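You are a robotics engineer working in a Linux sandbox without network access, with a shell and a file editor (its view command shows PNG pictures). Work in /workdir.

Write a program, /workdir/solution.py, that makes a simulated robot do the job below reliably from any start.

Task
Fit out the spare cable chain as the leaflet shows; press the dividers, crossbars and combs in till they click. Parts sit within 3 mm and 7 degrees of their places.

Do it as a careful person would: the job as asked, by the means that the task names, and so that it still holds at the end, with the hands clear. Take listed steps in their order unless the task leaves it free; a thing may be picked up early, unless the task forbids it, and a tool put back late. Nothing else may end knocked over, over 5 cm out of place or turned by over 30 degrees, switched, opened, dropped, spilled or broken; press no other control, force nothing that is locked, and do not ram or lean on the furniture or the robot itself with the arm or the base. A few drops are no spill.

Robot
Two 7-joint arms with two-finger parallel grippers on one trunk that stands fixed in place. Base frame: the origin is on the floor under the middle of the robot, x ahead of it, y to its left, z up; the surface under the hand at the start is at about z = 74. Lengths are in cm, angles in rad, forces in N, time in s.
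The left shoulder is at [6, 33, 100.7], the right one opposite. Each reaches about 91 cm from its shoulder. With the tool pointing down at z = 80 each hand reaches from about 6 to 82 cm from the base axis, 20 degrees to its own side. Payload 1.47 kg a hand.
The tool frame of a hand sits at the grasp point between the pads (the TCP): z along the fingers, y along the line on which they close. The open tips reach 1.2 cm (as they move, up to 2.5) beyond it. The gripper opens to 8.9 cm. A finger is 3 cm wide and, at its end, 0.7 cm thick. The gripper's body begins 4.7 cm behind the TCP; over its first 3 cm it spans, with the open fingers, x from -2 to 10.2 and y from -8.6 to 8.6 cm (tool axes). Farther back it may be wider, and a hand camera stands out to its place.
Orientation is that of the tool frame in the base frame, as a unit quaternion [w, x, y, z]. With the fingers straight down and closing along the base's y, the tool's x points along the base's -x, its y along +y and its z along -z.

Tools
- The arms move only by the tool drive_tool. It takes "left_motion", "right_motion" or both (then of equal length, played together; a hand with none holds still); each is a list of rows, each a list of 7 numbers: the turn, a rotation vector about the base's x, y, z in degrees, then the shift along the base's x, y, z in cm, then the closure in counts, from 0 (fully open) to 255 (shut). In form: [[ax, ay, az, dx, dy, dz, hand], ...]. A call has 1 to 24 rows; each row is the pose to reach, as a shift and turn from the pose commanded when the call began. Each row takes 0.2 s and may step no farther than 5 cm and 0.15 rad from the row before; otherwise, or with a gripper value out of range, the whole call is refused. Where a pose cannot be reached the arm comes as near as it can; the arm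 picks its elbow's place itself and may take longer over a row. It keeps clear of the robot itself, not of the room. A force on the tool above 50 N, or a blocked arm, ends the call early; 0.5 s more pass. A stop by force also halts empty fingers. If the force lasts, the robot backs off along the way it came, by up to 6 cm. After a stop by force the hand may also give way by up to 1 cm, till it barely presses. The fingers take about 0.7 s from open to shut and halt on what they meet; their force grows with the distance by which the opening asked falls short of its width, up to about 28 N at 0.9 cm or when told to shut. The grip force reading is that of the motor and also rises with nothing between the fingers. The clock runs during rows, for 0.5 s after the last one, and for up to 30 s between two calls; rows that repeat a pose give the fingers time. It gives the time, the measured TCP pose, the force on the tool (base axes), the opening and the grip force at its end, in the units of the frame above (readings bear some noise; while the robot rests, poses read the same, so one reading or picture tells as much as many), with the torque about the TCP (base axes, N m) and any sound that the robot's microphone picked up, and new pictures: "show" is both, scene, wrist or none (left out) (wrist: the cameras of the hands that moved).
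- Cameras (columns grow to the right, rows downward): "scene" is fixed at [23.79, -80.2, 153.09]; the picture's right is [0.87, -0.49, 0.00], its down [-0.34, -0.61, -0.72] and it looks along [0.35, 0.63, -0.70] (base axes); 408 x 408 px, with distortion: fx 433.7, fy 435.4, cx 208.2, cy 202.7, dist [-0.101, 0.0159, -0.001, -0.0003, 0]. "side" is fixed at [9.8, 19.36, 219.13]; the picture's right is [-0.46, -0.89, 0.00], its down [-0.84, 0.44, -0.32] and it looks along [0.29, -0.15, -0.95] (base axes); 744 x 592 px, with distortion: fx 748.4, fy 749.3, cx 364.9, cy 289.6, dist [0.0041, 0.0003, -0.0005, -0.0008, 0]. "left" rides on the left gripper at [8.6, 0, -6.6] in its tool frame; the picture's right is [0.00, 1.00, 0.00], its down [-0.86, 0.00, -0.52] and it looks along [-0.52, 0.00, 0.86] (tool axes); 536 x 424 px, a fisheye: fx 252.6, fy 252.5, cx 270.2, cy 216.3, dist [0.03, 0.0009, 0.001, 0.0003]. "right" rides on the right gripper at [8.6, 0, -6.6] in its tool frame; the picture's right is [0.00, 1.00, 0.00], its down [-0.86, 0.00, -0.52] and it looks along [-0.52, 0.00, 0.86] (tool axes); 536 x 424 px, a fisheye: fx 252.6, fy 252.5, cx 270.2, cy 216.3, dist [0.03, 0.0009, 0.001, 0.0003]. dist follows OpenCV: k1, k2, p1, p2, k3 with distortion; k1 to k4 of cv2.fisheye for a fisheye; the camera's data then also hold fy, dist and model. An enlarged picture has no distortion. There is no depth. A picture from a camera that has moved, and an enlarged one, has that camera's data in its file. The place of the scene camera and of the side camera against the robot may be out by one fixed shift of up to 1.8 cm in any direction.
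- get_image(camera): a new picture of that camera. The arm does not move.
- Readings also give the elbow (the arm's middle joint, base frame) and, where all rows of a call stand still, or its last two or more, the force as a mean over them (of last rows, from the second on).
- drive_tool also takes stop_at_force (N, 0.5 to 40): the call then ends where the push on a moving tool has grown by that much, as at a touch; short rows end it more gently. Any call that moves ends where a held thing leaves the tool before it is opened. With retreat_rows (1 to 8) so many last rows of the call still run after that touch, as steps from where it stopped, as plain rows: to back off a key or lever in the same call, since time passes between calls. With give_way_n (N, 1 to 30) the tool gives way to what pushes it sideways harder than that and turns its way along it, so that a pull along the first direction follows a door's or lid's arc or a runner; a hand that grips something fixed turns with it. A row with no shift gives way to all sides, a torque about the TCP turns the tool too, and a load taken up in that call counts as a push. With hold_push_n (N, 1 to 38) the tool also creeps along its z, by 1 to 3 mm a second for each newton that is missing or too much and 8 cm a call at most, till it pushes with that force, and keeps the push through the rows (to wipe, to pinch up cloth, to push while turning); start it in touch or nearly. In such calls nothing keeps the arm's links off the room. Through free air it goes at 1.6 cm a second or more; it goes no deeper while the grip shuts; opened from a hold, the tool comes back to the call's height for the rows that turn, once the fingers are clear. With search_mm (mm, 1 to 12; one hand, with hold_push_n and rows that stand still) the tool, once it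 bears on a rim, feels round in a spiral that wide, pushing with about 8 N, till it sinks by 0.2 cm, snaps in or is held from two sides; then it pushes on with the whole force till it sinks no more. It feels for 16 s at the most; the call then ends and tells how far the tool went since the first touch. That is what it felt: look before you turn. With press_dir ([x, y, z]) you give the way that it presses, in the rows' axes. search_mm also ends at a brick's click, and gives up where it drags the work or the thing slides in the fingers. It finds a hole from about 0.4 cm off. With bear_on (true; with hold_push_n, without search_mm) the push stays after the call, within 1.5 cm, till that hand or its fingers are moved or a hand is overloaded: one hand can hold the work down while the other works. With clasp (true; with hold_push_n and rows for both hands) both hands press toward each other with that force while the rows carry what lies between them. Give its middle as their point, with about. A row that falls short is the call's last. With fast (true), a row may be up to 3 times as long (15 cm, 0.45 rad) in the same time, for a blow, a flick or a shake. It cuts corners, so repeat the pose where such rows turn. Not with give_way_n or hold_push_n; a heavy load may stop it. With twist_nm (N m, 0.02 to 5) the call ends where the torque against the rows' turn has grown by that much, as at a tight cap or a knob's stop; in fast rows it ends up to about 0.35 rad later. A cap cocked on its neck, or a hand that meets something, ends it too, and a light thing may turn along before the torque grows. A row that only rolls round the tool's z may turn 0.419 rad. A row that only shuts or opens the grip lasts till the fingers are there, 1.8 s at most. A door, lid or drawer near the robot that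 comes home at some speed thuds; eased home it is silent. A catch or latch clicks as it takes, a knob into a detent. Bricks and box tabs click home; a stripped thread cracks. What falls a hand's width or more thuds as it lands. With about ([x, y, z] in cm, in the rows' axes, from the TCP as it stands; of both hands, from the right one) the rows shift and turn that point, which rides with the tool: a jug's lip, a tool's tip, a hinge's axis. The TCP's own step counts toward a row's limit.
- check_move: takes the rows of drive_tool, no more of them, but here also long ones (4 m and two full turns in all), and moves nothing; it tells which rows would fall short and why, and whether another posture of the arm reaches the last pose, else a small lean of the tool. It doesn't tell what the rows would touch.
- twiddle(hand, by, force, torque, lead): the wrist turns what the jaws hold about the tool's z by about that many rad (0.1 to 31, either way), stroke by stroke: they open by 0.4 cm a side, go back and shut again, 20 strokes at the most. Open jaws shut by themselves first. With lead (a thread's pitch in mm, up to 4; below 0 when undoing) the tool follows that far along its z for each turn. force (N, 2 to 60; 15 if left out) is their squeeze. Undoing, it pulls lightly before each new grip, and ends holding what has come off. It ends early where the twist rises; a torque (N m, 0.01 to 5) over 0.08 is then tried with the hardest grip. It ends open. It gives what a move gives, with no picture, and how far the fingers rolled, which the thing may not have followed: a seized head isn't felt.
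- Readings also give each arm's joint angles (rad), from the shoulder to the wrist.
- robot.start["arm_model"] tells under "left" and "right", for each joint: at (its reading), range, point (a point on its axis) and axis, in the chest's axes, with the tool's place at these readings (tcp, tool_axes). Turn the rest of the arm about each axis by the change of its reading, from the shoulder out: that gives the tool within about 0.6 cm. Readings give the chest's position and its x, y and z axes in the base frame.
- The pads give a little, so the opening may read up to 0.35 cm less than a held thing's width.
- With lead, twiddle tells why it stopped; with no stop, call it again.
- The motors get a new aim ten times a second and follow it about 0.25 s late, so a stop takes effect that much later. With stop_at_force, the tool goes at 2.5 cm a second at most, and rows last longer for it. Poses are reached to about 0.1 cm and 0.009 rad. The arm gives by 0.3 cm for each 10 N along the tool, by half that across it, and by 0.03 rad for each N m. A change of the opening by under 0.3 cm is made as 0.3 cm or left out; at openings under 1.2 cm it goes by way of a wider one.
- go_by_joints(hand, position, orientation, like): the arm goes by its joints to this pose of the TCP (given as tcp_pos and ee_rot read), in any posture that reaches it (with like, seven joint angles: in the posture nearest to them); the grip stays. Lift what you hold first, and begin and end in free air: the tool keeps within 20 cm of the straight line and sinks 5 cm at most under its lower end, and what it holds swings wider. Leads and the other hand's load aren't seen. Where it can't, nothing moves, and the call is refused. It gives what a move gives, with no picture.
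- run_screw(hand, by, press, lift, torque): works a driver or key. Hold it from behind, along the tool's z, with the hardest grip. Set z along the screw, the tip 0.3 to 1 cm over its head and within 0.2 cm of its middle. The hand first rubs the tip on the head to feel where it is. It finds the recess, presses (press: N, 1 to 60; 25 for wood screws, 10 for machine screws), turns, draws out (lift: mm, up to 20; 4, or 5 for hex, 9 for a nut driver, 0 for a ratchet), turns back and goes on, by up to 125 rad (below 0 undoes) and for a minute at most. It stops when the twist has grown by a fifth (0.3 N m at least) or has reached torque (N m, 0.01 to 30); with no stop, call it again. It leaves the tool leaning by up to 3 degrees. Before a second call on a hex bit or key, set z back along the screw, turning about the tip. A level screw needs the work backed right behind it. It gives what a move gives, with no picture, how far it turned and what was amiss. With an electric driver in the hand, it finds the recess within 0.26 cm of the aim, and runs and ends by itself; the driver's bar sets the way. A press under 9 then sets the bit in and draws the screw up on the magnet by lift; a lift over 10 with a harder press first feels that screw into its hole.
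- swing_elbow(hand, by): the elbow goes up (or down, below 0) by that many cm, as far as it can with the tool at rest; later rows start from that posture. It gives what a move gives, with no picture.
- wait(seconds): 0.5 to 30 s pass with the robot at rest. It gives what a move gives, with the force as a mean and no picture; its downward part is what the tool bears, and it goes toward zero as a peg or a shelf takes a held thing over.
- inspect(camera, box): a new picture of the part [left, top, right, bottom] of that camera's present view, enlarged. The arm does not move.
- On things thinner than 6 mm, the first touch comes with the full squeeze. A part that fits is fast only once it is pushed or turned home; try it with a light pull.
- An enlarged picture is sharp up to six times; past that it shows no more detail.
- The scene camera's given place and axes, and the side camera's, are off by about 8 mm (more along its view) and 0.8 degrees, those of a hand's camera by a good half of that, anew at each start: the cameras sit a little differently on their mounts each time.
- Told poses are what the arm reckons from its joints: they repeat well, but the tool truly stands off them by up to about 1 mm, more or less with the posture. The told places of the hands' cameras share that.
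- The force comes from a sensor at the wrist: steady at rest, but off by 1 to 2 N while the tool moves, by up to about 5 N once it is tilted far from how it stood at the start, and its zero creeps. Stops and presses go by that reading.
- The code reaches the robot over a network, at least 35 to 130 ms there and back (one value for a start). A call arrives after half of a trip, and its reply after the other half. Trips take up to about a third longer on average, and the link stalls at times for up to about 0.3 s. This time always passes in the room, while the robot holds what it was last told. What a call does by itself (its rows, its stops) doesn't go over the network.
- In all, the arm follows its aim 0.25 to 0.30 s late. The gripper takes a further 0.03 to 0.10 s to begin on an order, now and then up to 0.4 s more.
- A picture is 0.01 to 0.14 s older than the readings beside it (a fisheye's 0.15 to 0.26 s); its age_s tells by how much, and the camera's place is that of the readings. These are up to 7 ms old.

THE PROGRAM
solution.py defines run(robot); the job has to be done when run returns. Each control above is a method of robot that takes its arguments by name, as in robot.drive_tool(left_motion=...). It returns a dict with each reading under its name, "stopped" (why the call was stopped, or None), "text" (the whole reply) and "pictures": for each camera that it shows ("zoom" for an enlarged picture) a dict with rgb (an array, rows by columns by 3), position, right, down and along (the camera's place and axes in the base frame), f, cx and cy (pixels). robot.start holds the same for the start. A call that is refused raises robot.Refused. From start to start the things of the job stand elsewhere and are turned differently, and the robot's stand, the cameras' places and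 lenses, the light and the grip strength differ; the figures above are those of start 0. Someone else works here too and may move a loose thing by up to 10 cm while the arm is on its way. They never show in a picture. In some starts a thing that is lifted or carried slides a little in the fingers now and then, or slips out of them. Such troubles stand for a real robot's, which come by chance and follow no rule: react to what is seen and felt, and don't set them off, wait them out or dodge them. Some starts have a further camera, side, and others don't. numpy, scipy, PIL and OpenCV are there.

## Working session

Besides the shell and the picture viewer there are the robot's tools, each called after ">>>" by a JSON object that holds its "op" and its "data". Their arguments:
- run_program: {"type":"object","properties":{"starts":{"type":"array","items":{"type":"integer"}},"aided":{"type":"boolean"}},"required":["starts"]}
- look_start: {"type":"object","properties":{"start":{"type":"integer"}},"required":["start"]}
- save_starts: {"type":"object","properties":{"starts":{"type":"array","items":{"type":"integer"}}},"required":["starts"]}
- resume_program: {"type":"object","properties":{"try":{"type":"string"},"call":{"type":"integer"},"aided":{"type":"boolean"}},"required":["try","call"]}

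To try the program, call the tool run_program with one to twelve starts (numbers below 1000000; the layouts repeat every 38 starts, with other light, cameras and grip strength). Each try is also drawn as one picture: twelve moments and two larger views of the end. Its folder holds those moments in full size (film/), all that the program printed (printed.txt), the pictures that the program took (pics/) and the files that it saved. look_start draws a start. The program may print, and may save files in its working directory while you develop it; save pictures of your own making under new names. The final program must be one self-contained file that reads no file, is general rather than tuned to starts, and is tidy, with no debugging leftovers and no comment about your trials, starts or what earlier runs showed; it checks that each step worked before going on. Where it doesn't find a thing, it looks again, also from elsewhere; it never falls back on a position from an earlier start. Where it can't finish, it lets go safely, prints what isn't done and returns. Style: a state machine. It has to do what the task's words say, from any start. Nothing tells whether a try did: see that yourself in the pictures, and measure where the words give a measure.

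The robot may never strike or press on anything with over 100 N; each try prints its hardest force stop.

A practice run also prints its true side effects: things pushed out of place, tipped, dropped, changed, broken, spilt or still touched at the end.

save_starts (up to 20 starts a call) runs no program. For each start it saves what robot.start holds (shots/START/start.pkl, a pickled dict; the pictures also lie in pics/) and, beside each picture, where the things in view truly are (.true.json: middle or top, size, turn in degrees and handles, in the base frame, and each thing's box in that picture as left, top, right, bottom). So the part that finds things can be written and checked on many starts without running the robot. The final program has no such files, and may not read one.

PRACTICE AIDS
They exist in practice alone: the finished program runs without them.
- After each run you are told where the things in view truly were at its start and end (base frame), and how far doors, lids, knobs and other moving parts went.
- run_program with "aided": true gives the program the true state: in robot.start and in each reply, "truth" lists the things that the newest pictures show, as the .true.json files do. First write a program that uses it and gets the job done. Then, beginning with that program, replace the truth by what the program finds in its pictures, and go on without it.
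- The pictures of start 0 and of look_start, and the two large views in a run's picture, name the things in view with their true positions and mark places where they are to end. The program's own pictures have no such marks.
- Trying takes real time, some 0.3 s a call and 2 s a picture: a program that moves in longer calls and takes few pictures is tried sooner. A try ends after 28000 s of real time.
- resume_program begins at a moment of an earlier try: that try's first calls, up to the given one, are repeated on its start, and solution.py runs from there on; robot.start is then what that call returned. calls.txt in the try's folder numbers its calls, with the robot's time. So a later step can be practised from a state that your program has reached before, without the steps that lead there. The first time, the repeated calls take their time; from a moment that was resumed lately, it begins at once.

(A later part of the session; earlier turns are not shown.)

```bash
cd /workdir && cat src/d_view.py src/e_world.py
```

```text
# ---------------------------------------------------------------------------
# Pictures, and finding a shape's pose in them
# ---------------------------------------------------------------------------
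EDGE_BINS = 12
COLOURS = {     # tests on log(red / green), log(blue / green) and green, each against the table's
    "blue": lambda r, b, g: (b > 0.4) & (b > -0.75 * r),
    "orange": lambda r, b, g: r > 0.43,
    "yellow": lambda r, b, g: (b < -0.7) & (r < 0.35),
    "wood": lambda r, b, g: (r > 0.13) & (r < 0.36) & (b < -0.19) & (b > -0.55),
    "grey": lambda r, b, g: (b - r > 0.05) & (b - r < 0.22) & (g > 0.36) & (g < 0.92),
    "black": lambda r, b, g: (g < 0.36) & (np.abs(b - r) < 0.3),
}


def sample(image, pixels):
    pixels = pixels.astype(np.float32)
    return cv2.remap(image, pixels[..., 0], pixels[..., 1], cv2.INTER_LINEAR, borderMode=cv2.BORDER_REPLICATE)


def table_colour(pictures):
    pixels = np.vstack([rgb[::8, ::8].reshape(-1, 3) for rgb in pictures]).astype(float)
    bright = pixels[pixels[:, 1] >= np.median(pixels[:, 1])]
    clear = bright[bright.max(1) <= max(250, np.percentile(bright.max(1), 10))]
    return np.median(clear / clear[:, 1:2], axis=0) * np.median(bright[:, 1])


class View:
    """An enlarged (hence undistorted) picture, the pose T of its camera, the known bodies, as
    (shape, pose) pairs, that hide parts of it, and the colour that the table has in it."""

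    def __init__(self, rgb, f, centre, T, blockers=(), white=None):
        self.rgb, self.f, self.centre, self.T = rgb, f, np.array(centre, float), T
        self.blockers, self.white = list(blockers), white
        self.size = np.array(rgb.shape[1::-1])

    @property
    def eye(self):
        return self.T[:3, 3]

    def local(self, points):
        return (points - self.eye) @ self.T[:3, :3]

    def project(self, points):
        p = self.local(points)
        return self.f * p[..., :2] / np.maximum(p[..., 2:], 1e-3) + self.centre

    def scale(self, point):
        """Pixels per cm at that point."""
        return self.f / max(self.local(point)[2], 1.0)

    def on_plane(self, pixels, height):
        xy = (np.asarray(pixels, float) - self.centre) / self.f
        rays = np.concatenate([xy, np.ones_like(xy[..., :1])], -1) @ self.T[:3, :3].T
        return self.eye + rays * (height - self.eye[2]) / np.minimum(rays[..., 2:], -1e-3)

    def holds(self, pixels, border=3):
        return ((pixels > border) & (pixels < self.size - 1 - border)).all(-1)

    def cut(self, point, radius, scale, blockers=()):
        """The part of the view round a point, at no more than scale pixels per cm, with further blockers."""
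        middle, half = self.project(point), radius * self.scale(point)
        low, high = (np.clip(middle + s * half, 0, self.size).astype(int) for s in (-1, 1))
        ratio = min(1.0, scale / self.scale(point))
        if (high - low).min() * ratio < 12:
            return None
        return self.window(low, high, ratio, blockers)

    def window(self, low, high, ratio, blockers=()):
        rgb = self.rgb[low[1]:high[1], low[0]:high[0]]
        if ratio < 1:
            rgb = cv2.resize(rgb, None, fx=ratio, fy=ratio, interpolation=cv2.INTER_AREA)
        return View(rgb, self.f * ratio, (self.centre - low + 0.5) * ratio - 0.5, self.T,
                    [*self.blockers, *blockers], self.white)

    def reduced(self, ratio, blockers=()):
        return self.window(np.zeros(2, int), self.size, ratio, blockers)

    @cached_property
    def hues(self):
        rgb = cv2.GaussianBlur(self.rgb.astype(np.float32), (0, 0), 1.0) / self.white.astype(np.float32)
        red, green, blue = np.moveaxis(np.log(rgb + 0.02), 2, 0)
        return red - green, blue - green, rgb[..., 1]

    def tint(self, colour):
        """Where the picture has that colour."""
        return COLOURS[colour](*self.hues).astype(np.float32)

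    @cached_property
    def tone(self):
        return np.sqrt(self.rgb.astype(np.float32) + 4)

    @cached_property
    def nearness(self):
        """For each pixel one over the depth of the nearest blocker."""
        canvas = np.zeros(self.size[::-1], np.float32)
        for shape, T in self.blockers:
            T = inverse(self.T) @ T
            for corners, faces in zip(shape.solids, shape.faces):
                p = corners @ T[:3, :3].T + T[:3, 3]
                if p[:, 2].min() < 0.5:
                    continue
                pixels = self.f * p[:, :2] / p[:, 2:] + self.centre
                if (pixels.max(0) < 0).any() or (pixels.min(0) > self.size).any():
                    continue
                normals = faces[:, :3] @ T[:3, :3].T
                offsets = faces[:, 3] - normals @ T[:3, 3]
                n = -normals[offsets > 1e-3] / offsets[offsets > 1e-3, None]
                paint(canvas, pixels, np.c_[n[:, :2] / self.f, n[:, 2] - n[:, :2] @ self.centre / self.f])
        return canvas

    def shows(self, points, slack=0.2):
        """Which points lie in the picture with no blocker in front of them."""
        pixels = self.project(points)
        u, v = np.moveaxis(np.clip(pixels + 0.5, 0, self.size - 1).astype(int), -1, 0)
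        return self.holds(pixels) & (self.nearness[v, u] * (self.local(points)[..., 2] - slack) < 1)

    @cached_property
    def edge_maps(self):
        """For each direction of the normal, the distance (pixels) to the nearest such edge."""
        smooth = cv2.GaussianBlur(self.tone, (0, 0), 0.8)
        gx, gy = (cv2.Sobel(smooth, cv2.CV_32F, *order, scale=1 / 8) for order in ((1, 0), (0, 1)))
        xx, yy, xy = (gx * gx).sum(2), (gy * gy).sum(2), (gx * gy).sum(2)
        size, normal = np.sqrt(xx + yy), np.arctan2(2 * xy, xx - yy) / 2
        limit = 1000 * max(0.12, 3 * np.percentile(size, 30))
        dx, dy = ((1000 * size * f(normal)).astype(np.int16) for f in (np.cos, np.sin))
        edge = cv2.Canny(dx, dy, 0.7 * limit, 1.3 * limit, L2gradient=True) > 0
        maps = []
        for k in range(EDGE_BINS):
            like = np.cos(2 * (normal - np.pi * k / EDGE_BINS)) > np.cos(2 * np.radians(20))
            maps.append(cv2.distanceTransform((~(edge & like)).astype(np.uint8), cv2.DIST_L2, 3))
        return np.minimum(maps, 200)


def edge_jacobian(f, R, points, local, normals):
    """How edge points (body frame; local: camera frame) move along their image normals as the
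    body, turned by R against the camera, twists in its own frame."""
    depth = local[..., 2:]
    g = np.concatenate([normals, -(normals * local[..., :2]).sum(-1, keepdims=True) / depth], -1)
    g = (g * (f / depth)) @ R
    return np.concatenate([np.cross(points, g), g], -1)


def match(shape, poses, views, tolerance, tints, spread=None):
    """The merit of each of many poses: how well the shape's edges meet the pictures' edges, to
    within tolerance (cm), and how well it covers its colour. With spread, also the poses after
    one step toward these edges."""
    edges, faces = shape.aspects
    merit, H, g = 0, 0, 0
    for view, tint in zip(views, tints):
        T = (inverse(view.T) @ poses).astype(np.float32)
        R, Rt, t = T[:, :3, :3], T[:, :3, :3].transpose(0, 2, 1), T[:, None, :3, 3]
        aspect = (-(t @ R)[:, 0] @ SIGHTS.T.astype(np.float32)).argmax(1)
        width, height = map(int, view.size)

        def cells(u, v):
            return np.clip(v, 0, height - 1).astype(np.int32) * width + np.clip(u, 0, width - 1).astype(np.int32)

        def place(points):
            local = points @ Rt + t
            u, v = (float(view.f) * local[..., k] / local[..., 2] + float(view.centre[k] + 0.5) for k in (0, 1))
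            shown = (u > 1) & (v > 1) & (u < width - 1) & (v < height - 1)
            return local, u, v, shown & (view.nearness.take(cells(u, v)) * (local[..., 2] - 0.3) < 1)

        points = edges[aspect, :, 0]
        local, u, v, shown = place(points)
        along = edges[aspect, :, 1] @ Rt
        line = along[..., :2] * local[..., 2:] - local[..., :2] * along[..., 2:]
        normal = np.arctan2(-line[..., 0], line[..., 1])
        layer = np.round(normal * (EDGE_BINS / np.pi)).astype(np.int32) % EDGE_BINS * (width * height)
        miss = view.edge_maps.take(layer + cells(u, v))
        reach = np.maximum(tolerance * float(view.f) / t[..., 2], 1.2)
        hit = 1 / (1 + (miss / reach) ** 2)
        merit = merit + np.where(shown, hit, 0.45).mean(1)
        if tint is not None:
            _, fu, fv, open_to_view = place(faces[aspect])
            merit = merit + 0.5 * (np.where(open_to_view, tint.take(cells(fu, fv)), 0.6).mean(1) - 1)
        if spread is not None:
            nu, nv = np.cos(normal), np.sin(normal)
            ahead, behind = (view.edge_maps.take(layer + cells(u + s * nu, v + s * nv)) for s in (1, -1))
            J = edge_jacobian(float(view.f), R, points, local, np.stack([nu, nv], -1))
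            weighted = (J * (shown * hit ** 2 / reach ** 2)[..., None]).transpose(0, 2, 1)
            H, g = H + weighted @ J, g + weighted @ (miss * np.clip((behind - ahead) / 2, -1, 1))[..., None]
    if spread is None:
        return merit / len(views)
    step = np.linalg.solve(H + np.diag(0.5 / np.square(spread)), g)[..., 0]
    return merit / len(views), poses @ twist(1.3 * step)


def search(shape, guesses, views, spread, tints=None, keep=150, best=4, coarse=1.0):
    """The few unlike poses that match the views best, starting from many guesses; coarse scales
    the tolerances."""
    tints = tints or [None] * len(views)
    if len(guesses) > keep:
        merit = np.concatenate([match(shape, guesses[k:k + 1000], views, 0.25 * coarse, tints)
                                for k in range(0, len(guesses), 1000)])
        guesses = guesses[np.argsort(-merit)[:keep]]
    for k, tolerance in enumerate((0.3, 0.3, 0.25, 0.2, 0.15, 0.15, 0.1, 0.1, 0.07, 0.07)):
        merit, guesses = match(shape, guesses, views, tolerance * coarse, tints, spread)
        if k in (4, 7):
            guesses = guesses[np.argsort(-merit)[:max(12, len(guesses) // 2)]]
    found = []
    for T in guesses[np.argsort(-match(shape, guesses, views, 0.06 * coarse, tints))]:
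        if len(found) < best and all(apart(shape, T, other) > 0.2 * coarse for other in found):
            found.append(T)
    return found


def apart(shape, A, B):
    """How far the corners of a part lie apart in two poses, or in poses that look alike."""
    return np.linalg.norm(apply(A, shape.corners) - apply(B @ shape.alike, shape.corners), axis=2).max(1).min()


def colour_merit(shape, T, view, tint):
    """The share of the shape's outline that is filled with its colour, less the share of its rim that is."""
    inside = np.zeros(view.size[::-1], np.uint8)
    for corners in shape.solids:
        pixels = np.clip(view.project(apply(T, corners)), -1e4, 1e4)
        cv2.fillConvexPoly(inside, cv2.convexHull(np.round(pixels * 16).astype(np.int32)), 1, shift=4)
    free = view.nearness * (view.local(T[:3, 3])[2] - 0.6) < 1
    core = cv2.erode(inside, np.ones((3, 3), np.uint8)) > 0
    rim = cv2.dilate(inside, np.ones((9, 9), np.uint8)) > cv2.dilate(inside, np.ones((3, 3), np.uint8))
    filled, spilt = (tint[part & free].sum() / max((part & free).sum(), 20) for part in (core, rim))
    return filled - spilt


def belief(T, spread, axes=np.eye(4)):
    """A prior on a pose: T, with six deviations that are given along some other frame's axes."""
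    turned = np.kron(np.eye(2), axes[:3, :3].T @ T[:3, :3])
    return T, turned.T @ np.diag(1 / np.square(spread)) @ turned


def find_edges(view, pixels, normals, reach):
    """For each pixel the offset, along its normal, of the likeliest edge, and its strength."""
    step = max(0.5, reach / 12)
    along = np.arange(-np.ceil((reach + 3) / step), np.ceil((reach + 3) / step) + 1) * step
    tangents = normals[:, ::-1] * [1, -1]
    line = pixels[:, None] + normals[:, None] * along[:, None]
    profile = sum(sample(view.tone, line + tangents[:, None] * s) for s in (-1.6, 0, 1.6)) / 3
    sigma = max(0.9, 0.8 * step)
    slope = np.linalg.norm(ndimage.gaussian_filter1d(profile, sigma / step, axis=1, order=1), axis=2)
    slope *= sigma / step
    left, mid, right = slope[:, :-2], slope[:, 1:-1], slope[:, 2:]
    near = np.exp(-0.5 * (along[1:-1] / (0.6 * reach)) ** 2) * (np.abs(along[1:-1]) <= reach)
    merit = (mid > left) * (mid >= right) * near * mid / (mid + 0.4)
    k, rows = merit.argmax(1), np.arange(len(pixels))
    left, mid, right = left[rows, k], mid[rows, k], right[rows, k]
    offset = along[k + 1] + step * 0.5 * (left - right) / np.minimum(left - 2 * mid + right, -1e-6)
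    found = merit[rows, k] > 0
    return np.where(found, offset, 0), np.where(found, mid, 0)


def edge_samples(shape, T, view, limit=400):
    """Edge points (body frame) that the view should show, their image normals, and which are outlines."""
    def choose(points):
        shown = np.flatnonzero(view.shows(apply(T, points)))
        return shown[evenly(len(shown), limit)]

    points, tangents, _, outline = shape.seen_edges(apply(inverse(T), view.eye), choose)
    line = view.project(apply(T, points + 0.01 * tangents)) - view.project(apply(T, points))
    return points, unit(line)[:, ::-1] * [1, -1], outline


def best_shift(shape, T, views, spread, step):
    """T, shifted within about twice the spread (base axes) to where its edges meet most of the views' edges."""
    grid = np.stack(np.meshgrid(*[step * np.arange(-n, n + 1) for n in np.round(2 * np.array(spread) / step)]), -1)
    grid = grid.reshape(-1, 1, 3)
    merit, total = np.zeros(len(grid)), 20
    for view in views:
        points, normals, _ = edge_samples(shape, T, view, 200)
        if len(points):
            layer = np.round(np.arctan2(normals[:, 1], normals[:, 0]) * EDGE_BINS / np.pi).astype(int) % EDGE_BINS
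            points = apply(T, points)
            u, v = np.moveaxis(np.clip(view.project(points + grid) + 0.5, 0, view.size - 1).astype(int), -1, 0)
            reach = max(1.0, 0.6 * step * view.scale(points.mean(0)))
            merit += (1 / (1 + (view.edge_maps[layer, v, u] / reach) ** 2)).sum(1)
            total += len(points)
    return shift(grid[np.argmax(merit / total - 0.01 * ((grid[:, 0] / spread) ** 2).sum(1)), 0]) @ T


class Fit:
    """A body's pose T, the share of its edges that the pictures confirm, and the number of edge points seen."""

    def __init__(self, T, score, count):
        self.T, self.score, self.count = T, score, count


def fit_edges(shapes, T, views, reaches, prior, play=0.0):
    """Refine a pose on the views. shapes: the body, or one for each view; reaches: search widths
    (cm) of the rounds; prior: a belief; play: how far (cm) each view may sit off its place."""
    shapes = shapes if isinstance(shapes, list) else [shapes] * len(views)
    centre, firmness = prior
    n = 6 + 2 * len(views)
    slide = np.zeros((len(views), 2))
    for k, reach in enumerate(reaches):
        if k < 2:
            samples = [edge_samples(shape, T, view) for shape, view in zip(shapes, views)]
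< truncated lines 299-456 >
...(Z, np.arange(-90, 90, 2.0)):
        flat = (points @ T[:3, :3])[:, :2]
        low = flat.min(0)
        bins = [np.arange(a, b + 2 * PATCH_CELL, PATCH_CELL) for a, b in zip(low, flat.max(0))]
        counts = np.histogram2d(*flat.T, bins)[0].astype(np.float32)
        covered = cv2.boxFilter(counts, -1, tuple(map(int, size[::-1])), normalize=False, borderType=cv2.BORDER_CONSTANT)
        if covered.max() > best[0]:
            middle = np.argwhere(covered >= 0.998 * covered.max()).mean(0)
            best = covered.max(), T @ shift(low + (middle + 0.25) * PATCH_CELL, 0)
    return best[1], best[0] * PATCH_CELL ** 2


class World:
    def __init__(self):
        self.chain = self.anchor = None     # the chain's pose: as the latest close view shows it, and as surveyed
        self.things = []

    def of(self, kind):
        return [thing for thing in self.things if thing.kind is kind]

    def loose(self):
        return [thing for thing in self.things if thing.kind in PARTS and thing.seat is None]

    def missing(self):
        return self.chain is None or any(len(self.of(kind)) < kind.count for kind in PARTS + FIXTURES)

    def strays(self):
        """The loose parts that lie in or on the chain."""
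        return [thing for thing in self.loose() if
                (np.abs(apply(inverse(self.chain) @ thing.T, thing.shape.skin(1.0))[:, :2]) < [5.2, 20.5]).all(1).any()]

    def burdens(self, thing):
        """The loose parts that lie on top of this one."""
        own = Relief([(thing.shape, thing.T)], TABLE - 9)
        return [other for other in self.loose() if other is not thing and other.place[2] > thing.place[2]
                and (own.clearance(apply(other.T, other.shape.skin(0.4))) < 8).mean() > 0.04]

    def crowding(self, thing):
        """How high, on average, the things round a part stand over the table."""
        points = apply(thing.T, thing.shape.skin(1.0))
        return (points[:, 2] - self.relief(thing).clearance(points, 2.4)).mean() - TABLE

    def bodies(self, skip=None, near=None, within=0.0):
        found = [(thing.shape, thing.T) for thing in self.things if thing is not skip]
        if self.chain is not None:
            found += [(CHAIN_FLOOR, self.chain), (CHAIN_WALLS, self.chain)]
        return [(shape, T) for shape, T in found
                if near is None or np.linalg.norm(T[:3, 3] - near) < shape.radius + within]

    def relief(self, skip=None):
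        return Relief(self.bodies(skip))

    def best_views(self, views, shape, T, scale, count, skip=None, slack=1.5):
        """Cuts of the views that show most of the shape at T."""
        points = apply(T, shape.skin(shape.radius / 3))
        blockers = self.bodies(skip, T[:3, 3], shape.radius + 12)
        rated = []
        for view in sorted(views, key=lambda v: -v.holds(v.project(points)).mean())[:count + 3]:
            cut = view.cut(T[:3, 3], shape.radius + slack, scale, blockers)
            if cut:
                share = cut.shows(points, 0.5).mean()
                rated.append((share, share * view.scale(T[:3, 3]) ** 0.5 * unit(view.eye - T[:3, 3])[2], cut))
        return [cut for share, _, cut in sorted(rated, key=lambda r: -r[1]) if share > 0.2][:count]

    def update(self, views):
        """Check what is known against views of (part of) the table, and look for what is missing."""
        if self.chain is None and not self.find_chain(views):
            return
        self.things = [thing for thing in self.things if thing.seat is not None or self.confirm(thing, views)]
        for kind in FIXTURES:
            if not self.of(kind):
                self.find_fixture(kind, views)
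        for least in (0.7, 0.5):
            for kind in PARTS:
                while len(self.of(kind)) < kind.count and self.find_parts(kind, views, least):
                    pass

    def confirm(self, thing, views):
        """Whether the thing may still be where it was."""
        shape = thing.shape
        cuts = self.best_views(views, shape, thing.T, 14, 2, thing)
        points = apply(thing.T, shape.skin(shape.radius / 3))
        if not cuts or cuts[0].shows(points, 0.5).mean() < 0.6:
            return True
        spread = [0.1] * 3 + [0.3] * 3 if thing.kind.rests else PLANAR
        fit = fit_edges(shape, thing.T, cuts, (0.4, 0.25, 0.15, 0.1), belief(thing.T, spread), 0.1)
        if fit.score > 0.5 and apart(shape, fit.T, thing.T) > 0.4:
            thing.T = fit.T
        return fit.score > 0.5

    def verify(self, thing, T, view, spread):
        """The fit of a thing in one close view, within about the spread (base axes) of T; None if
        the view shows too little of it."""
        cut = view.cut(T[:3, 3], thing.shape.radius + 1.5, 40, self.bodies(thing, T[:3, 3], 15))
        if not cut or cut.shows(apply(T, thing.shape.skin(thing.shape.radius / 5)), 0.5).mean() < 0.3:
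            return None
        T = best_shift(thing.shape, T, [cut], spread, 0.06)
        return fit_edges(thing.shape, T, [cut], (0.15, 0.12, 0.08, 0.06, 0.05), belief(T, [0.03] * 3 + list(spread)))

    def relocate(self, thing, views):
        """Refine a loose part's pose, and what stands near it, on close views; if it has been moved, look
        for it on the patches of its colour round about. Tells whether it is there."""
        shape, kind = thing.shape, thing.kind
        if (np.abs(apply(inverse(self.chain), thing.place)[:2]) < [11, 25]).all():
            self.refit_chain(views, thing.place, None)
        ground, best = Ground(self, thing), Fit(thing.T, 0.0, 0)

        def refine(guess):
            nonlocal best
            cuts = self.best_views(views, shape, guess, 30, 2, thing)
            if cuts and all(apart(shape, guess, other.T) > 1 for other in self.of(kind) if other is not thing):
                fit = ground.fit(kind, guess, cuts, [cut.tint(kind.colour) for cut in cuts])
                best = fit if fit.score > best.score else best

        def seek(patch):
            fresh = self.fit_patch(kind, patch, views, ground, thing)
            if fresh:
                refine(fresh.T)

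        refine(thing.T)
        seek(apply(thing.T, shape.skin(0.5)))
        if best.score < 0.65 or apart(shape, best.T, thing.T) > 0.5:
            for patch in self.unexplained(kind, views, thing):
                if np.linalg.norm(patch.mean(0) - thing.place) < 13 and best.score < 0.85:
                    seek(patch)
            seek(apply(best.T, shape.skin(0.5)))
        if best.score > 0.5:
            thing.T = best.T
            thing.score = best.score
        return best.score > 0.5

    def refit_chain(self, views, place, skip):
        """Refine the chain's pose on what close views show of it round a place."""
        blockers = [body for body in self.bodies(skip, place, 20) if body[0] is not CHAIN_FLOOR]
        cuts = list(filter(None, (view.cut(place, 10, 30, blockers) for view in views)))
        start = best_shift(CHAIN_FLOOR, self.anchor, cuts, [0.25, 0.25, 0.08], 0.07)
        fit = fit_edges(CHAIN_FLOOR, start, cuts, (0.12, 0.1, 0.08, 0.06, 0.05),
                        belief(self.anchor, [0.002, 0.002, 0.004, 0.2, 0.2, 0.05]), 0.03 * (len(cuts) > 1))
        good = fit.score > 0.35 and fit.count > 60
        if good:
            self.chain = fit.T
            for thing in self.things:
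                if thing.seat is not None:
                    thing.T = self.chain @ thing.seat
        return good

    def find_chain(self, views):
        for patch in patches([view.reduced(0.4) for view in views], "black", TABLE + 2.5, 150):
            guess, area = rectangle(patch, (11.6, 40.7))
            if area > 0.6 * len(patch) * PATCH_CELL ** 2:
                guess = shift(0, 0, TABLE) @ guess
                cuts = self.best_views(views, CHAIN_FLOOR, guess, 12, 6)
                fits = []
                for start in guess @ pose(pos=[[-1, 0, 0], [0, 0, 0], [1, 0, 0]]):
                    walled = [cut.reduced(1, [(CHAIN_WALLS, start)]) for cut in cuts]
                    fits.append(fit_edges(CHAIN_FLOOR, start, walled, (1.2, 0.8, 0.5, 0.3, 0.15, 0.1),
                                          belief(start, PLANAR), 0.05))
                fit = max(fits, key=lambda f: f.score)
                if fit.score > 0.35:
                    self.chain = self.anchor = pose(fit.T[:3, :3], [*fit.T[:2, 3], TABLE])
                    return True
        return False

    def find_fixture(self, kind, views):
        shape, guesses = kind.shape, []
        if kind.colour:
            sides = np.ptp(shape.corners, axis=0)[:2]
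            small = [view.reduced(0.4, self.bodies()) for view in views]
            for patch in patches(small, kind.colour, TABLE + 1.3, 0.5 * sides.prod()):
                T, area = rectangle(patch, sides)
                if area > 0.55 * sides.prod():
                    guesses += list(shift(0, 0, TABLE) @ T @ shape.alike)
        else:
            spots = [[x, y, TABLE] for x in np.arange(80, 102, 1.5) for y in np.arange(-30, 35, 2.0)]
            grid = (pose(pos=spots)[:, None] @ turn(Z, np.arange(-21, 22, 3.0))).reshape(-1, 4, 4)
            cuts = self.best_views(views, shape, shift(np.mean(spots, 0)), 3, 6, slack=15)
            guesses = search(shape, grid, cuts, PLANAR, None, 60, 3, 4.0) if cuts else []
        fits = [fit_edges(shape, T, self.best_views(views, shape, T, 10, 4), (0.8, 0.5, 0.3, 0.15, 0.1),
                          belief(T, PLANAR), 0.3) for T in guesses]
        fit = max(fits, key=lambda f: f.score, default=None)
        if fit and fit.score > (0.3 if kind.colour else 0.45):
            self.things.append(Thing(kind, fit.T))
            self.things[-1].score = fit.score

    def unexplained(self, kind, views, skip=None):
        """The patches of a part's colour that none of the known parts accounts for."""
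        height = TABLE + (2.2 if kind is SHELVES else 1.2)
        small = [view.reduced(0.5, [body for body in self.bodies() if body[0] is LEAFLET]) for view in views]
        taken = Relief([(thing.shape, thing.T) for thing in self.of(kind) if thing is not skip], TABLE - 1)
        smallest = 0.1 * kind.shape.radius ** 2
        rest = [patch[taken.clearance(patch, 0.9) > height - TABLE + 0.5]
                for patch in patches(small, kind.colour, height, smallest)[:kind.count + 8]]
        return [patch for patch in rest if len(patch) * PATCH_CELL ** 2 > smallest]

    def find_parts(self, kind, views, least):
        """Fit the part to the unexplained patches of its colour, and keep the fits that score at least
        that much. Tells whether there were any."""
        ground, known = Ground(self), len(self.things)
        fits = [self.fit_patch(kind, patch, views, ground) for patch in self.unexplained(kind, views)]
        for fit in sorted(filter(None, fits), key=lambda f: -f.score):
            free = all(apart(kind.shape, fit.T, other.T) > 1.5 for other in self.of(kind))
            if DEBUG: print("   cand", kind.name, fit.T[:3, 3].round(1), "%.2f" % fit.score, fit.terms)
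            if fit.score > least and free and len(self.of(kind)) < kind.count:
                self.things.append(Thing(kind, fit.T))
                self.things[-1].score = fit.score
        return len(self.things) > known

    def fit_patch(self, kind, patch, views, ground, skip=None):
        """The likeliest pose of a part on a patch: lying flat if that fits well, else leaning."""
        shape, middle = kind.shape, patch.mean(0)
        doubt = 0.15 + 0.5 * max(0.0, shape.radius - np.linalg.norm(patch - middle, axis=1).max())
        cuts = self.best_views(views, shape, shift(middle), 14, 3, skip, np.ptp(patch, axis=0).max() / 4 + doubt)
        if not cuts:
            return None
        tints = [cut.tint(kind.colour) for cut in cuts]
        rounds = [(np.repeat(turn(Z, np.arange(0, 360, 6.0)) @ rest, 30, 0), ground.fixed, 60) for rest in kind.rests]
        rounds.append((pose(Rotation.random(8000, RANDOM).as_matrix()), ground.whole, 200))
        best = None
        for turns, relief, keep in rounds:
            spots = middle + (patch[RANDOM.choice(len(patch), len(turns))] - middle) * RANDOM.random((len(turns), 1))
            guesses = relief.settled(shape, pose(pos=RANDOM.normal(spots, doubt)) @ turns)
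            for guess in search(shape, guesses, cuts[:2], [0.3] * 3 + [0.5] * 3, tints[:2], keep, 3, 1.5):
                fit = ground.fit(kind, guess, cuts, tints)
                best = fit if best is None or fit.score > best.score else best
            if best.score > 0.8:
                break
        return best


class Ground:
    """What a loose part may rest on: the fixtures, or these and the other parts."""

    def __init__(self, world, skip=None):
        loose = [thing.shape for thing in world.things if thing.kind in PARTS]
        self.fixed = Relief([body for body in world.bodies() if body[0] not in loose])
        self.whole = world.relief(skip)

    def unrest(self, shape, T):
        """By how much (cm) the shape at T sinks into the fixtures, or lacks support round its centre of mass."""
        points = apply(T, shape.skin(shape.radius / 8))
        ways = turn(Z, np.arange(0, 360, 30.0))[:, :3, 0]
        beyond = (points - apply(T, shape.middle)) @ ways.T > -0.1
        lacking = np.where(beyond, self.whole.clearance(points, 0.15)[:, None], 9).min(0).max()
        return max(lacking - 0.15, -np.percentile(self.fixed.clearance(points), 4) - 0.15, 0)

    def fit(self, kind, guess, cuts, tints):
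        """Refine a loose part's pose, both free and laid flat, and rate how well it fits and rests."""
        shape = kind.shape
        reaches = np.geomspace(0.35, 1.8 / max(cut.scale(guess[:3, 3]) for cut in cuts), 5)
        points = apply(guess, shape.skin(shape.radius / 3))
        level_ground = np.ptp(points[:, 2] - self.whole.clearance(points, 0.3)) < 0.1
        priors = [(belief(guess, [0.15] * 3 + [0.3] * 3), 0.15 if level_ground else 0.03)]
        for rank, rest in enumerate(kind.rests):
            ups = (rest @ shape.alike)[:, 2, :3] @ guess[:3, :3].T
            up = ups[ups[:, 2].argmax()]
            if angle(up, Z) < 35:
                level = turn(np.cross(up, Z), angle(up, Z))[:3, :3]
                flat = self.fixed.settled(shape, pose(level @ guess[:3, :3], guess[:3, 3])[None])[0]
                priors.append((belief(flat, [0.005, 0.005, 0.2, 0.5, 0.5, 0.05]), 0.05 * (rank > 0)))
        fits = []
        for prior, odds in priors:
            fit = fit_edges(shape, prior[0], cuts, reaches, prior, 0.05)
            colour = np.mean([colour_merit(shape, fit.T, cut, tint) for cut, tint in zip(cuts, tints)])
            fit.terms = np.round([fit.score, colour, self.unrest(shape, fit.T), odds], 2)
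            fit.score = 0.7 * fit.score + 0.3 * colour - 0.25 * min(self.unrest(shape, fit.T), 1) - odds
            fits.append(fit)
        return max(fits, key=lambda f: f.score)


DEBUG = False
```

```bash
cd /workdir && sed -n 290,360p src/d_view.py && sed -n 1,105p src/e_world.py
```

```text
    """Refine a pose on the views. shapes: the body, or one for each view; reaches: search widths
    (cm) of the rounds; prior: a belief; play: how far (cm) each view may sit off its place."""
    shapes = shapes if isinstance(shapes, list) else [shapes] * len(views)
    centre, firmness = prior
    n = 6 + 2 * len(views)
    slide = np.zeros((len(views), 2))
    for k, reach in enumerate(reaches):
        if k < 2:
            samples = [edge_samples(shape, T, view) for shape, view in zip(shapes, views)]
        seen = []
        for view, (points, normals, outline), moved in zip(views, samples, slide):
            if len(points) < 8:
                seen.append(None)
                continue
            scale = view.scale(apply(T, points).mean(0))
            pixels = view.project(apply(T, points)) + moved
            width = max(2.0, reach * scale)
            offset, strength = find_edges(view, pixels, normals, width)
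            seen.append((pixels + normals * offset[:, None], strength, scale, width))
        for _ in range(3):
            H, g = np.zeros((n, n)), np.zeros(n)
            good = total = 0
            for j, (view, (points, normals, outline), data) in enumerate(zip(views, samples, seen)):
                own = slice(6 + 2 * j, 8 + 2 * j)
                stiffness = 1 / (play * data[2] + 1e-3) ** 2 if data else 1.0
                H[own, own] += stiffness * np.eye(2)
                g[own] -= stiffness * slide[j]
                if not data:
                    continue
                target, strength, scale, width = data
                world, worth = apply(T, points), np.where(outline, 1, 0.4)
                miss = ((target - view.project(world) - slide[j]) * normals).sum(1)
                J = np.zeros((len(miss), n))
                J[:, :6] = edge_jacobian(view.f, view.T[:3, :3].T @ T[:3, :3], points, view.local(world), normals)
                J[:, own] = normals
                sigma = 0.3 * width
                w = worth * (strength / (strength + 0.25) / (1 + (miss / sigma) ** 2) / (2 * sigma)) ** 2
                w *= min(1.0, 60 / worth.sum())
                H += J.T @ (J * w[:, None])
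                g += J.T @ (w * miss)
                hit = np.exp(-0.5 * (miss / max(0.8, 0.03 * scale)) ** 2) * np.minimum(strength / 0.15, 1)
                good, total = good + hit @ worth, total + worth.sum()
            H[:6, :6] += firmness
            g[:6] -= firmness @ untwist(inverse(centre) @ T)
            step = np.linalg.solve(H, g)
            T = T @ twist(step[:6])
            slide += step[6:].reshape(-1, 2)
    return Fit(T, good / max(total, 30), total)


def calibrate(views, openings):
    """The true mount of a hand's camera, from views of its fingers at several openings, or None."""
    shapes = [finger_tips(opening) for opening in openings]
    grid = np.stack(np.meshgrid(*[np.arange(-1.5, 1.51, 0.12)] * 3), -1).reshape(-1, 3)
    contrast = np.zeros(len(grid))
    for view, shape in zip(views, shapes):
        points, _, across, outline = shape.seen_edges(view.eye)
        rim = np.flatnonzero(outline & (points[:, 2] > -1))
        grey = view.rgb.mean(2)
        dark = cv2.GaussianBlur((grey < 0.45 * np.percentile(grey, 85)).astype(np.float32), (0, 0), 4)
        for k in rim[evenly(len(rim), 40)]:
            inside, outside = (sample(dark, view.project(points[k] + s * across[k] + grid[None])) for s in (-0.1, 0.1))
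            contrast += (inside - outside)[0]
    fit = fit_edges(shapes, shift(grid[contrast.argmax()]), views, (0.15, 0.1, 0.06, 0.04, 0.03, 0.02, 0.02),
                    belief(np.eye(4), [0.03] * 3 + [2.0] * 3))
    return inverse(fit.T) @ MOUNT if fit.score > 0.4 else None


# ---------------------------------------------------------------------------
# What stands and lies on the table
# ---------------------------------------------------------------------------
TABLE = 74.0
AREA = np.array([[24.0, -66.0], [102.0, 68.0]])     # corners of the table's top
PLANAR = [0.002, 0.002, 0.2, 1.5, 1.5, 0.05]        # play of a thing that stands on it
PATCH_CELL = 0.25


class Kind:
    """A sort of thing. rests: the ways in which it lies on a flat top."""

    def __init__(self, name, shape, colour, count, rests=()):
        self.name, self.shape, self.colour, self.count, self.rests = name, shape, colour, count, rests


DIVIDERS = Kind("divider", DIVIDER, "grey", 4, [turn(X, 97), turn(Y, 90)])
SHELVES = Kind("shelf", SHELF, "yellow", 2, [np.eye(4)])
CROSSBARS = Kind("crossbar", CROSSBAR, "blue", 5, [np.eye(4), turn(Y, 180), turn(Y, 90)])
COMBS = Kind("comb", COMB, "orange", 2, [turn(Y, 90)])
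PARTS = (SHELVES, COMBS, CROSSBARS, DIVIDERS)
FIXTURES = (Kind("leaflet", LEAFLET, None, 1), Kind("divider holder", DIVIDER_HOLDER, "wood", 1),
            Kind("comb holder", COMB_HOLDER, "wood", 1))


class Thing:
    def __init__(self, kind, T):
        self.kind, self.shape, self.T = kind, kind.shape, T
        self.seat = None        # once it is fitted
        self.shaken = False     # whether it may have come loose since
        self.setbacks = 0
        self.misses = []        # the tool poses with which it could not be picked up
        self.jams = []          # the ways in which it could not be shoved

    @property
    def place(self):
        return self.T[:3, 3]


class Relief:
    """A height map of some bodies on the table."""
    CELL = 0.15

    def __init__(self, bodies, floor=TABLE):
        self.heights = np.full(np.ceil((AREA[1] - AREA[0]) / self.CELL).astype(int)[::-1], floor, np.float32)
        self.grown = {0: self.heights}
        for shape, T in bodies:
            for corners, faces in zip(shape.solids, shape.faces):
                tops = faces @ inverse(T)
                tops = tops[tops[:, 2] > 0.1]
                tops = -tops / tops[:, 2:3]
                corners = apply(T, corners)
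                slopes = np.c_[tops[:, :2] * self.CELL, tops[:, :2] @ AREA[0] + tops[:, 3]]
                paint(self.heights, (corners[:, :2] - AREA[0]) / self.CELL,
                      np.vstack([slopes, [0, 0, corners[:, 2].max()]]))

    def clearance(self, points, margin=0.0):
        """How high the points lie over whatever is within margin of them sideways."""
        cells = round(margin / self.CELL)
        if cells not in self.grown:
            disc = cv2.getStructuringElement(cv2.MORPH_ELLIPSE, (2 * cells + 1,) * 2)
            self.grown[cells] = cv2.dilate(self.heights, disc)
        rows, columns = self.heights.shape
        u, v = (np.clip((points[..., k] - (AREA[0, k] - self.CELL / 2)) / self.CELL, 0, n - 1).astype(np.int32)
                for k, n in ((0, columns), (1, rows)))
        return points[..., 2] - self.grown[cells].take(v * columns + u)

    def settled(self, shape, poses):
        """The poses, raised or lowered till the shape rests on the relief."""
        poses = poses.copy()
        poses[:, 2, 3] -= self.clearance(apply(poses, shape.skin(shape.radius / 3))).min(1)
        return poses


def patches(views, colour, height, least):
    """The patches of a colour in the plane at that height, as arrays of points, the largest first."""
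    xs, ys = (np.arange(a, b, PATCH_CELL) for a, b in AREA.T)
    grid = np.stack(np.broadcast_arrays(xs[:, None], ys, height), -1)
    tinted, seen = np.zeros((2, *grid.shape[:2]))
    for view in views:
        reach = view.on_plane(box((0, view.size[0]), (0, view.size[1]), 0)[:, :2], height)[:, :2]
        low, high = (np.maximum((bound - AREA[0]) / PATCH_CELL, 0).astype(int) for bound in (reach.min(0), reach.max(0)))
        part = np.s_[low[0]:high[0], low[1]:high[1]]
        if grid[part].size:
            shown = view.shows(grid[part])
            tinted[part] += shown * sample(view.tint(colour), view.project(grid[part]))
            seen[part] += shown
    mask = cv2.morphologyEx((tinted > 0.4 * seen + 0.01).astype(np.uint8), cv2.MORPH_OPEN, np.ones((2, 2), np.uint8))
    count, labels = cv2.connectedComponents(cv2.dilate(mask, np.ones((3, 3), np.uint8)))
    labels *= mask
    sizes = np.bincount(labels.ravel(), minlength=count) * PATCH_CELL ** 2
    return [grid[labels == k] for k in 1 + np.argsort(-sizes[1:]) if sizes[k] >= least]


def rectangle(points, sides):
    """The pose of the rectangle (sides along its x and y) that covers most of the points, and their area."""
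    best = (0, None)
    size = np.round(np.array(sides) / PATCH_CELL).astype(int)
    for T in turn(Z, np.arange(-90, 90, 2.0)):
        flat = (points @ T[:3, :3])[:, :2]
        low = flat.min(0)
        bins = [np.arange(a, b + 2 * PATCH_CELL, PATCH_CELL) for a, b in zip(low, flat.max(0))]
        counts = np.histogram2d(*flat.T, bins)[0].astype(np.float32)
```

```bash
cd /workdir && cat src/f_arm.py
```

```text
# ---------------------------------------------------------------------------
# The arms
# ---------------------------------------------------------------------------
class Setback(Exception):
    """A step did not work out; the job has to take stock."""


class Refusal(Setback):
    """The robot would not do a move."""


class Kinematics:
    REST = np.array([0, 0, 0, 1.8, 0, 1.2, 0.0])
    EASE = np.array([0.3, 0.3, 1.0, 0.3, 0.6, 0.3, 0.2])      # how much each joint should stay near its rest
    SPAN = 64.4                                               # from shoulder to wrist, at the most
    YIELD = 1.7 / np.array([1500, 1500, 1000, 1000, 1000, 800, 800])  # rad for each N m

    def __init__(self, model, chest):
        self.at = np.array(model["at"])
        self.low, self.high = np.array(model["range"]).T
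        self.points = apply(chest, model["point"])
        self.axes = unit(model["axis"]) @ chest[:3, :3].T
        axes = np.array(model["tool_axes"])
        self.tool = chest @ frame(axes[2], axes[1], model["tcp"])
        self.skew = np.array([np.cross(np.eye(3), axis) for axis in self.axes])
        self.shoulder = self.points[1]

    def forward(self, q):
        """Tool poses, and points on the joints' axes and these axes, for rows of joint angles."""
        q = (np.atleast_2d(q) - self.at)[..., None, None]
        steps = np.eye(3) + np.sin(q) * self.skew + (1 - np.cos(q)) * (self.skew @ self.skew)
        R, t = np.tile(np.eye(3), (len(q), 1, 1)), np.zeros((len(q), 3))
        points, axes = np.empty((2, len(q), 7, 3))
        for j in range(7):
            points[:, j], axes[:, j] = R @ self.points[j] + t, R @ self.axes[j]
            R = R @ steps[:, j]
            t = points[:, j] - R @ self.points[j]
        return pose(R, t) @ self.tool, points, axes

    def solve(self, goals, q, steps, relax=0.0):
        """Joint angles for the goals, starting from q, and which of them get there."""
        for k in range(steps):
            T, points, axes = self.forward(q)
            turned = Rotation.from_matrix(goals[:, :3, :3] @ T[:, :3, :3].transpose(0, 2, 1)).as_rotvec()
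            error = np.c_[(goals - T)[:, :3, 3] / 30, turned]
            Jt = np.concatenate([np.cross(axes, T[:, None, :3, 3] - points) / 30, axes], 2)
            J = Jt.transpose(0, 2, 1)
            drift = (relax * (k < steps - 8) * self.EASE * (self.REST - q))[..., None]
            step = (drift + Jt @ np.linalg.solve(J @ Jt + 1e-3 * np.eye(6), error[..., None] - J @ drift))[..., 0]
            step /= np.maximum(1, np.abs(step).max(1, keepdims=True) / 0.6)
            q = np.clip(q + step, self.low + 0.08, self.high - 0.08)
        return q, np.linalg.norm(error, axis=1) < 0.003

    def stretch(self, T):
        """How far from the shoulder the wrist has to be at least, with the tool at T."""
        line = T[..., :3, 3] - self.shoulder
        along = (line * T[..., :3, 2]).sum(-1)
        return np.hypot(along - 24.7, np.linalg.norm(np.cross(line, T[..., :3, 2]), axis=-1) - 7.6)

    def postures(self, paths):
        """For each path of tool poses the easiest joint angles to begin it with, and their strain
        (infinite where the path cannot be followed)."""
        seeds = np.array([self.REST + [a, 0.3, 0, 0, 0, 0, b] for a in (-0.5, 0.5) for b in (-2.2, 0, 2.2)])
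        paths = np.repeat(paths, len(seeds), 0)
        first, good = self.solve(paths[:, 0], np.tile(seeds, (len(paths) // len(seeds), 1)), 32, 0.3)
        q, strain = first, 0
        for k in range(paths.shape[1]):
            if k:
                before, (q, there) = q, self.solve(paths[:, k], q, 10)
                good &= there & (np.abs(q - before).max(1) < 1.2)
            good &= self.stretch(paths[:, k]) < self.SPAN
            cramped = np.maximum(0.35 - np.minimum(q - self.low, self.high - q), 0).sum(1)
            strain = np.maximum(strain, 0.3 * (((q - self.REST) * self.EASE) ** 2).sum(1) + 3 * cramped
                                + 0.1 * np.maximum(self.stretch(paths[:, k]) - self.SPAN + 4, 0) ** 2)
        strain = np.where(good, strain, np.inf).reshape(-1, len(seeds))
        return first.reshape(-1, len(seeds), 7)[np.arange(len(strain)), strain.argmin(1)], strain.min(1)

    def give(self, q, force):
        """The turn (rad) and shift (cm) by which the arm gives under a force (N) on the tool."""
        T, points, axes = (value[0] for value in self.forward(q))
        lever = np.cross(axes, T[:3, 3] - points)
        bend = self.YIELD * (lever @ force) / 100
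        return np.r_[bend @ axes, bend @ lever]


class Link:
    """The line to the robot, with its latest readings and the clicks and pops heard so far."""

    def __init__(self, robot):
        self.robot, self.readings = robot, dict(robot.start)
        self.clicks, self.pops, self.settled = 0, 0, True

    def call(self, tool, **arguments):
        try:
            reply = getattr(self.robot, tool)(**arguments)
        except self.robot.Refused as refusal:
            raise Refusal(f"{tool} was refused: {refusal}") from None
        self.readings.update(reply)
        self.settled = tool in ("wait", "inspect")
        heard = " ".join(line for line in reply["text"].splitlines() if line.startswith("heard"))
        self.clicks += heard.count("snap") + heard.count("click")
        self.pops += heard.count("pop")
        return reply

    def settle(self):
        if not self.settled:
            self.call("wait", seconds=0.5)


class Arm:
    def __init__(self, link, hand):
        self.link, self.hand = link, hand
        self.side = 1 if hand == "left" else -1
        start = link.readings
        self.joints = Kinematics(start["arm_model"][hand],
                                 pose(np.transpose(start["chest axes"]), start["chest position"]))
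        self.lens = {key: start["pictures"][hand][key] for key in ("f", "cx", "cy")}
        self.frame_size = np.array(start["pictures"][hand]["rgb"].shape[1::-1])
        self.home = shift(36, 40 * self.side, 100) @ HALF_TURN @ DOWN
        self.aim, self.closure = self.T, 0
        self.mount, self.white = MOUNT, None
        self.load = self.pinch = None       # the part in the hand, and how it is held
        self.hold = self.expected = None    # its pose in the tool's frame: as last seen, and as it was gripped

    def reading(self, name):
        return np.array(self.link.readings[f"{self.hand}_{name}"], float)

    @property
    def T(self):
        return pose(Rotation.from_quat(np.roll(self.reading("ee_rot"), -1)).as_matrix(), self.reading("tcp_pos"))

    @property
    def q(self):
        return self.reading("joint angles")

    @property
    def opening(self):
        return float(self.reading("width"))

    def rows(self, poses):
        turns = Rotation.from_matrix(poses[:, :3, :3] @ self.aim[:3, :3].T).as_rotvec(degrees=True)
        return np.c_[turns, poses[:, :3, 3] - self.aim[:3, 3], [self.closure] * len(poses)].tolist()

    def move(self, goal, step=3.5, **options):
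        """Go straight to the goal, at step cm a row. Tells why the move was stopped, if it was."""
        start = self.aim
        length, degrees = gap(start, goal)
        count = int(max(length / step, degrees / 7.5)) + 1
        poses = blend(start, goal, np.arange(1, count + 1) / count)
        for k in range(0, count, 24):
            reply = self.link.call("drive_tool", **{f"{self.hand}_motion": self.rows(poses[k:k + 24])}, **options)
            self.aim = poses[k:k + 24][-1]
            if reply["stopped"]:
                line = (goal - start)[:3, 3]
                self.aim = blend(start, goal, (self.T - start)[:3, 3] @ line / (line @ line)) if length > 0.1 else self.T
                return reply["stopped"]
        return None

    def glide(self, goal, step=3.5):
        """Go straight to the goal through free air."""
        for _ in range(2):
            length, degrees = gap(self.aim, self.T)
            if length > 0.09 or degrees > 0.7:
                self.aim = self.T
            stopped = self.move(goal, step)
            length, degrees = gap(goal, self.T)
            if stopped:
                raise Setback(f"the {self.hand} arm was stopped: {stopped}")
            if length < 0.12 and degrees < 1:
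                return
        if length > 0.4 or degrees > 2.5:
            raise Setback(f"the {self.hand} arm fell {length:.1f} cm and {degrees:.0f} degrees short")

    def touch_down(self, goal, spare):
        """Go gently towards the goal, and back by spare if the fingers meet something. Tells whether they did."""
        met = self.move(goal, 0.1, stop_at_force=3)
        if met and spare > 0.03:
            self.aim = self.T
            self.move(self.aim @ shift(0, 0, -spare))
        return bool(met)

    def swing(self, goal, q):
        """Go to the goal by the joints."""
        turned = Rotation.from_matrix(goal[:3, :3]).as_quat()
        reply = self.link.call("go_by_joints", hand=self.hand, position=goal[:3, 3].tolist(),
                               orientation=np.roll(turned, 1).tolist(), like=q.tolist())
        self.aim = goal if gap(goal, self.T)[0] < 0.15 else self.T
        if reply["stopped"]:
            raise Setback(f"the {self.hand} arm was stopped: {reply['stopped']}")

    def bear(self, force):
        """Move the aim so that the tool, which rests on something, bears on it straight down with that force."""
        give = 0.85 * self.joints.give(self.q, force * Z - self.reading("force"))
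        self.move(pose(twist(-give)[:3, :3] @ self.aim[:3, :3], self.aim[:3, 3] - give[3:]), 1.0)

    def jaws(self, opening):
        self.closure = int(np.clip(round((OPEN - opening) / PER_COUNT), 0, 255)) if opening > 0 else 255
        self.link.call("drive_tool", **{f"{self.hand}_motion": self.rows(np.array([self.aim] * 2))})

    def holds(self, pinch):
        return abs(self.opening - pinch.width) < min(0.35, 0.6 * pinch.width)

    def grip(self, thing, pinch, hold):
        """Shut the jaws on a part, which should then sit at hold in the tool's frame."""
        wide = self.opening
        self.jaws(0)
        if not self.holds(pinch):
            missed = self.opening
            self.jaws(wide)
            raise Setback(f"the jaws shut to {missed:.1f} cm on the {thing.kind.name}, not to {pinch.width:.1f}")
        self.load, self.pinch, self.hold, self.expected = thing, pinch, hold, hold

    def release(self, by):
        self.jaws(self.opening + by)
        self.load = self.pinch = self.hold = None

    def measure(self):
        """Find from a picture how the part sits between the pads."""
        shape, pinch = self.load.shape, self.pinch
        if not self.holds(pinch):
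            raise Setback(f"the {self.load.kind.name} has slipped")
        view = self.zoom((self.T @ self.hold)[:3, 3], shape.radius + 1.0)
        view = View(view.rgb, view.f, view.centre, self.mount, gripper(np.eye(4), pinch.width - 0.1), self.white)
        fit = pinch.see(view, self.expected, self.load.kind.colour)
        if fit.score < 0.4:
            raise Setback(f"the {self.load.kind.name} is not seen in the hand")
        self.hold = fit.T
        if apart(shape, fit.T, self.expected) > 0.3:
            self.expected = fit.T

    def picture(self, box_):
        self.link.settle()
        picture = self.link.call("inspect", camera=self.hand, box=[int(edge) for edge in box_])["pictures"]["zoom"]
        blockers = gripper(self.T, self.opening) + ([(self.load.shape, self.T @ self.hold)] if self.load else [])
        return View(picture["rgb"], picture["f"], (picture["cx"], picture["cy"]), self.T @ self.mount, blockers,
                    self.white)

    def zoom(self, point, radius):
        """An enlarged picture of what lies within radius of the point."""
        local = apply(inverse(self.T @ self.mount), point)
        off_axis = np.radians(angle(local, Z))
        middle = [self.lens["cx"], self.lens["cy"]] + unit(local[:2]) * self.lens["f"] * off_axis * (1 + 0.03 * off_axis ** 2)
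        half = np.clip(self.lens["f"] * np.arctan(radius / np.linalg.norm(local)), 40, 190)
        middle = np.clip(middle, half + 1, self.frame_size - half - 1)
        return self.picture([*(middle - half), *(middle + half)])

    def calibrate(self):
        """Find the camera's mount from how the fingers look to it, against the bare table."""
        views, openings = [], []
        for opening, boxes in ((2.6, [(200, 240, 340, 380)]), (5.7, [(180, 215, 360, 395)]),
                               (OPEN, [(120, 250, 250, 380), (290, 250, 420, 380)])):
            self.jaws(opening)
            for box_ in boxes:
                view = self.picture(box_)
                views.append(View(view.rgb, view.f, view.centre, MOUNT))
                openings.append(self.opening)
        mount = calibrate(views, openings)
        if mount is not None:
            self.mount = mount
        return mount is not None
```

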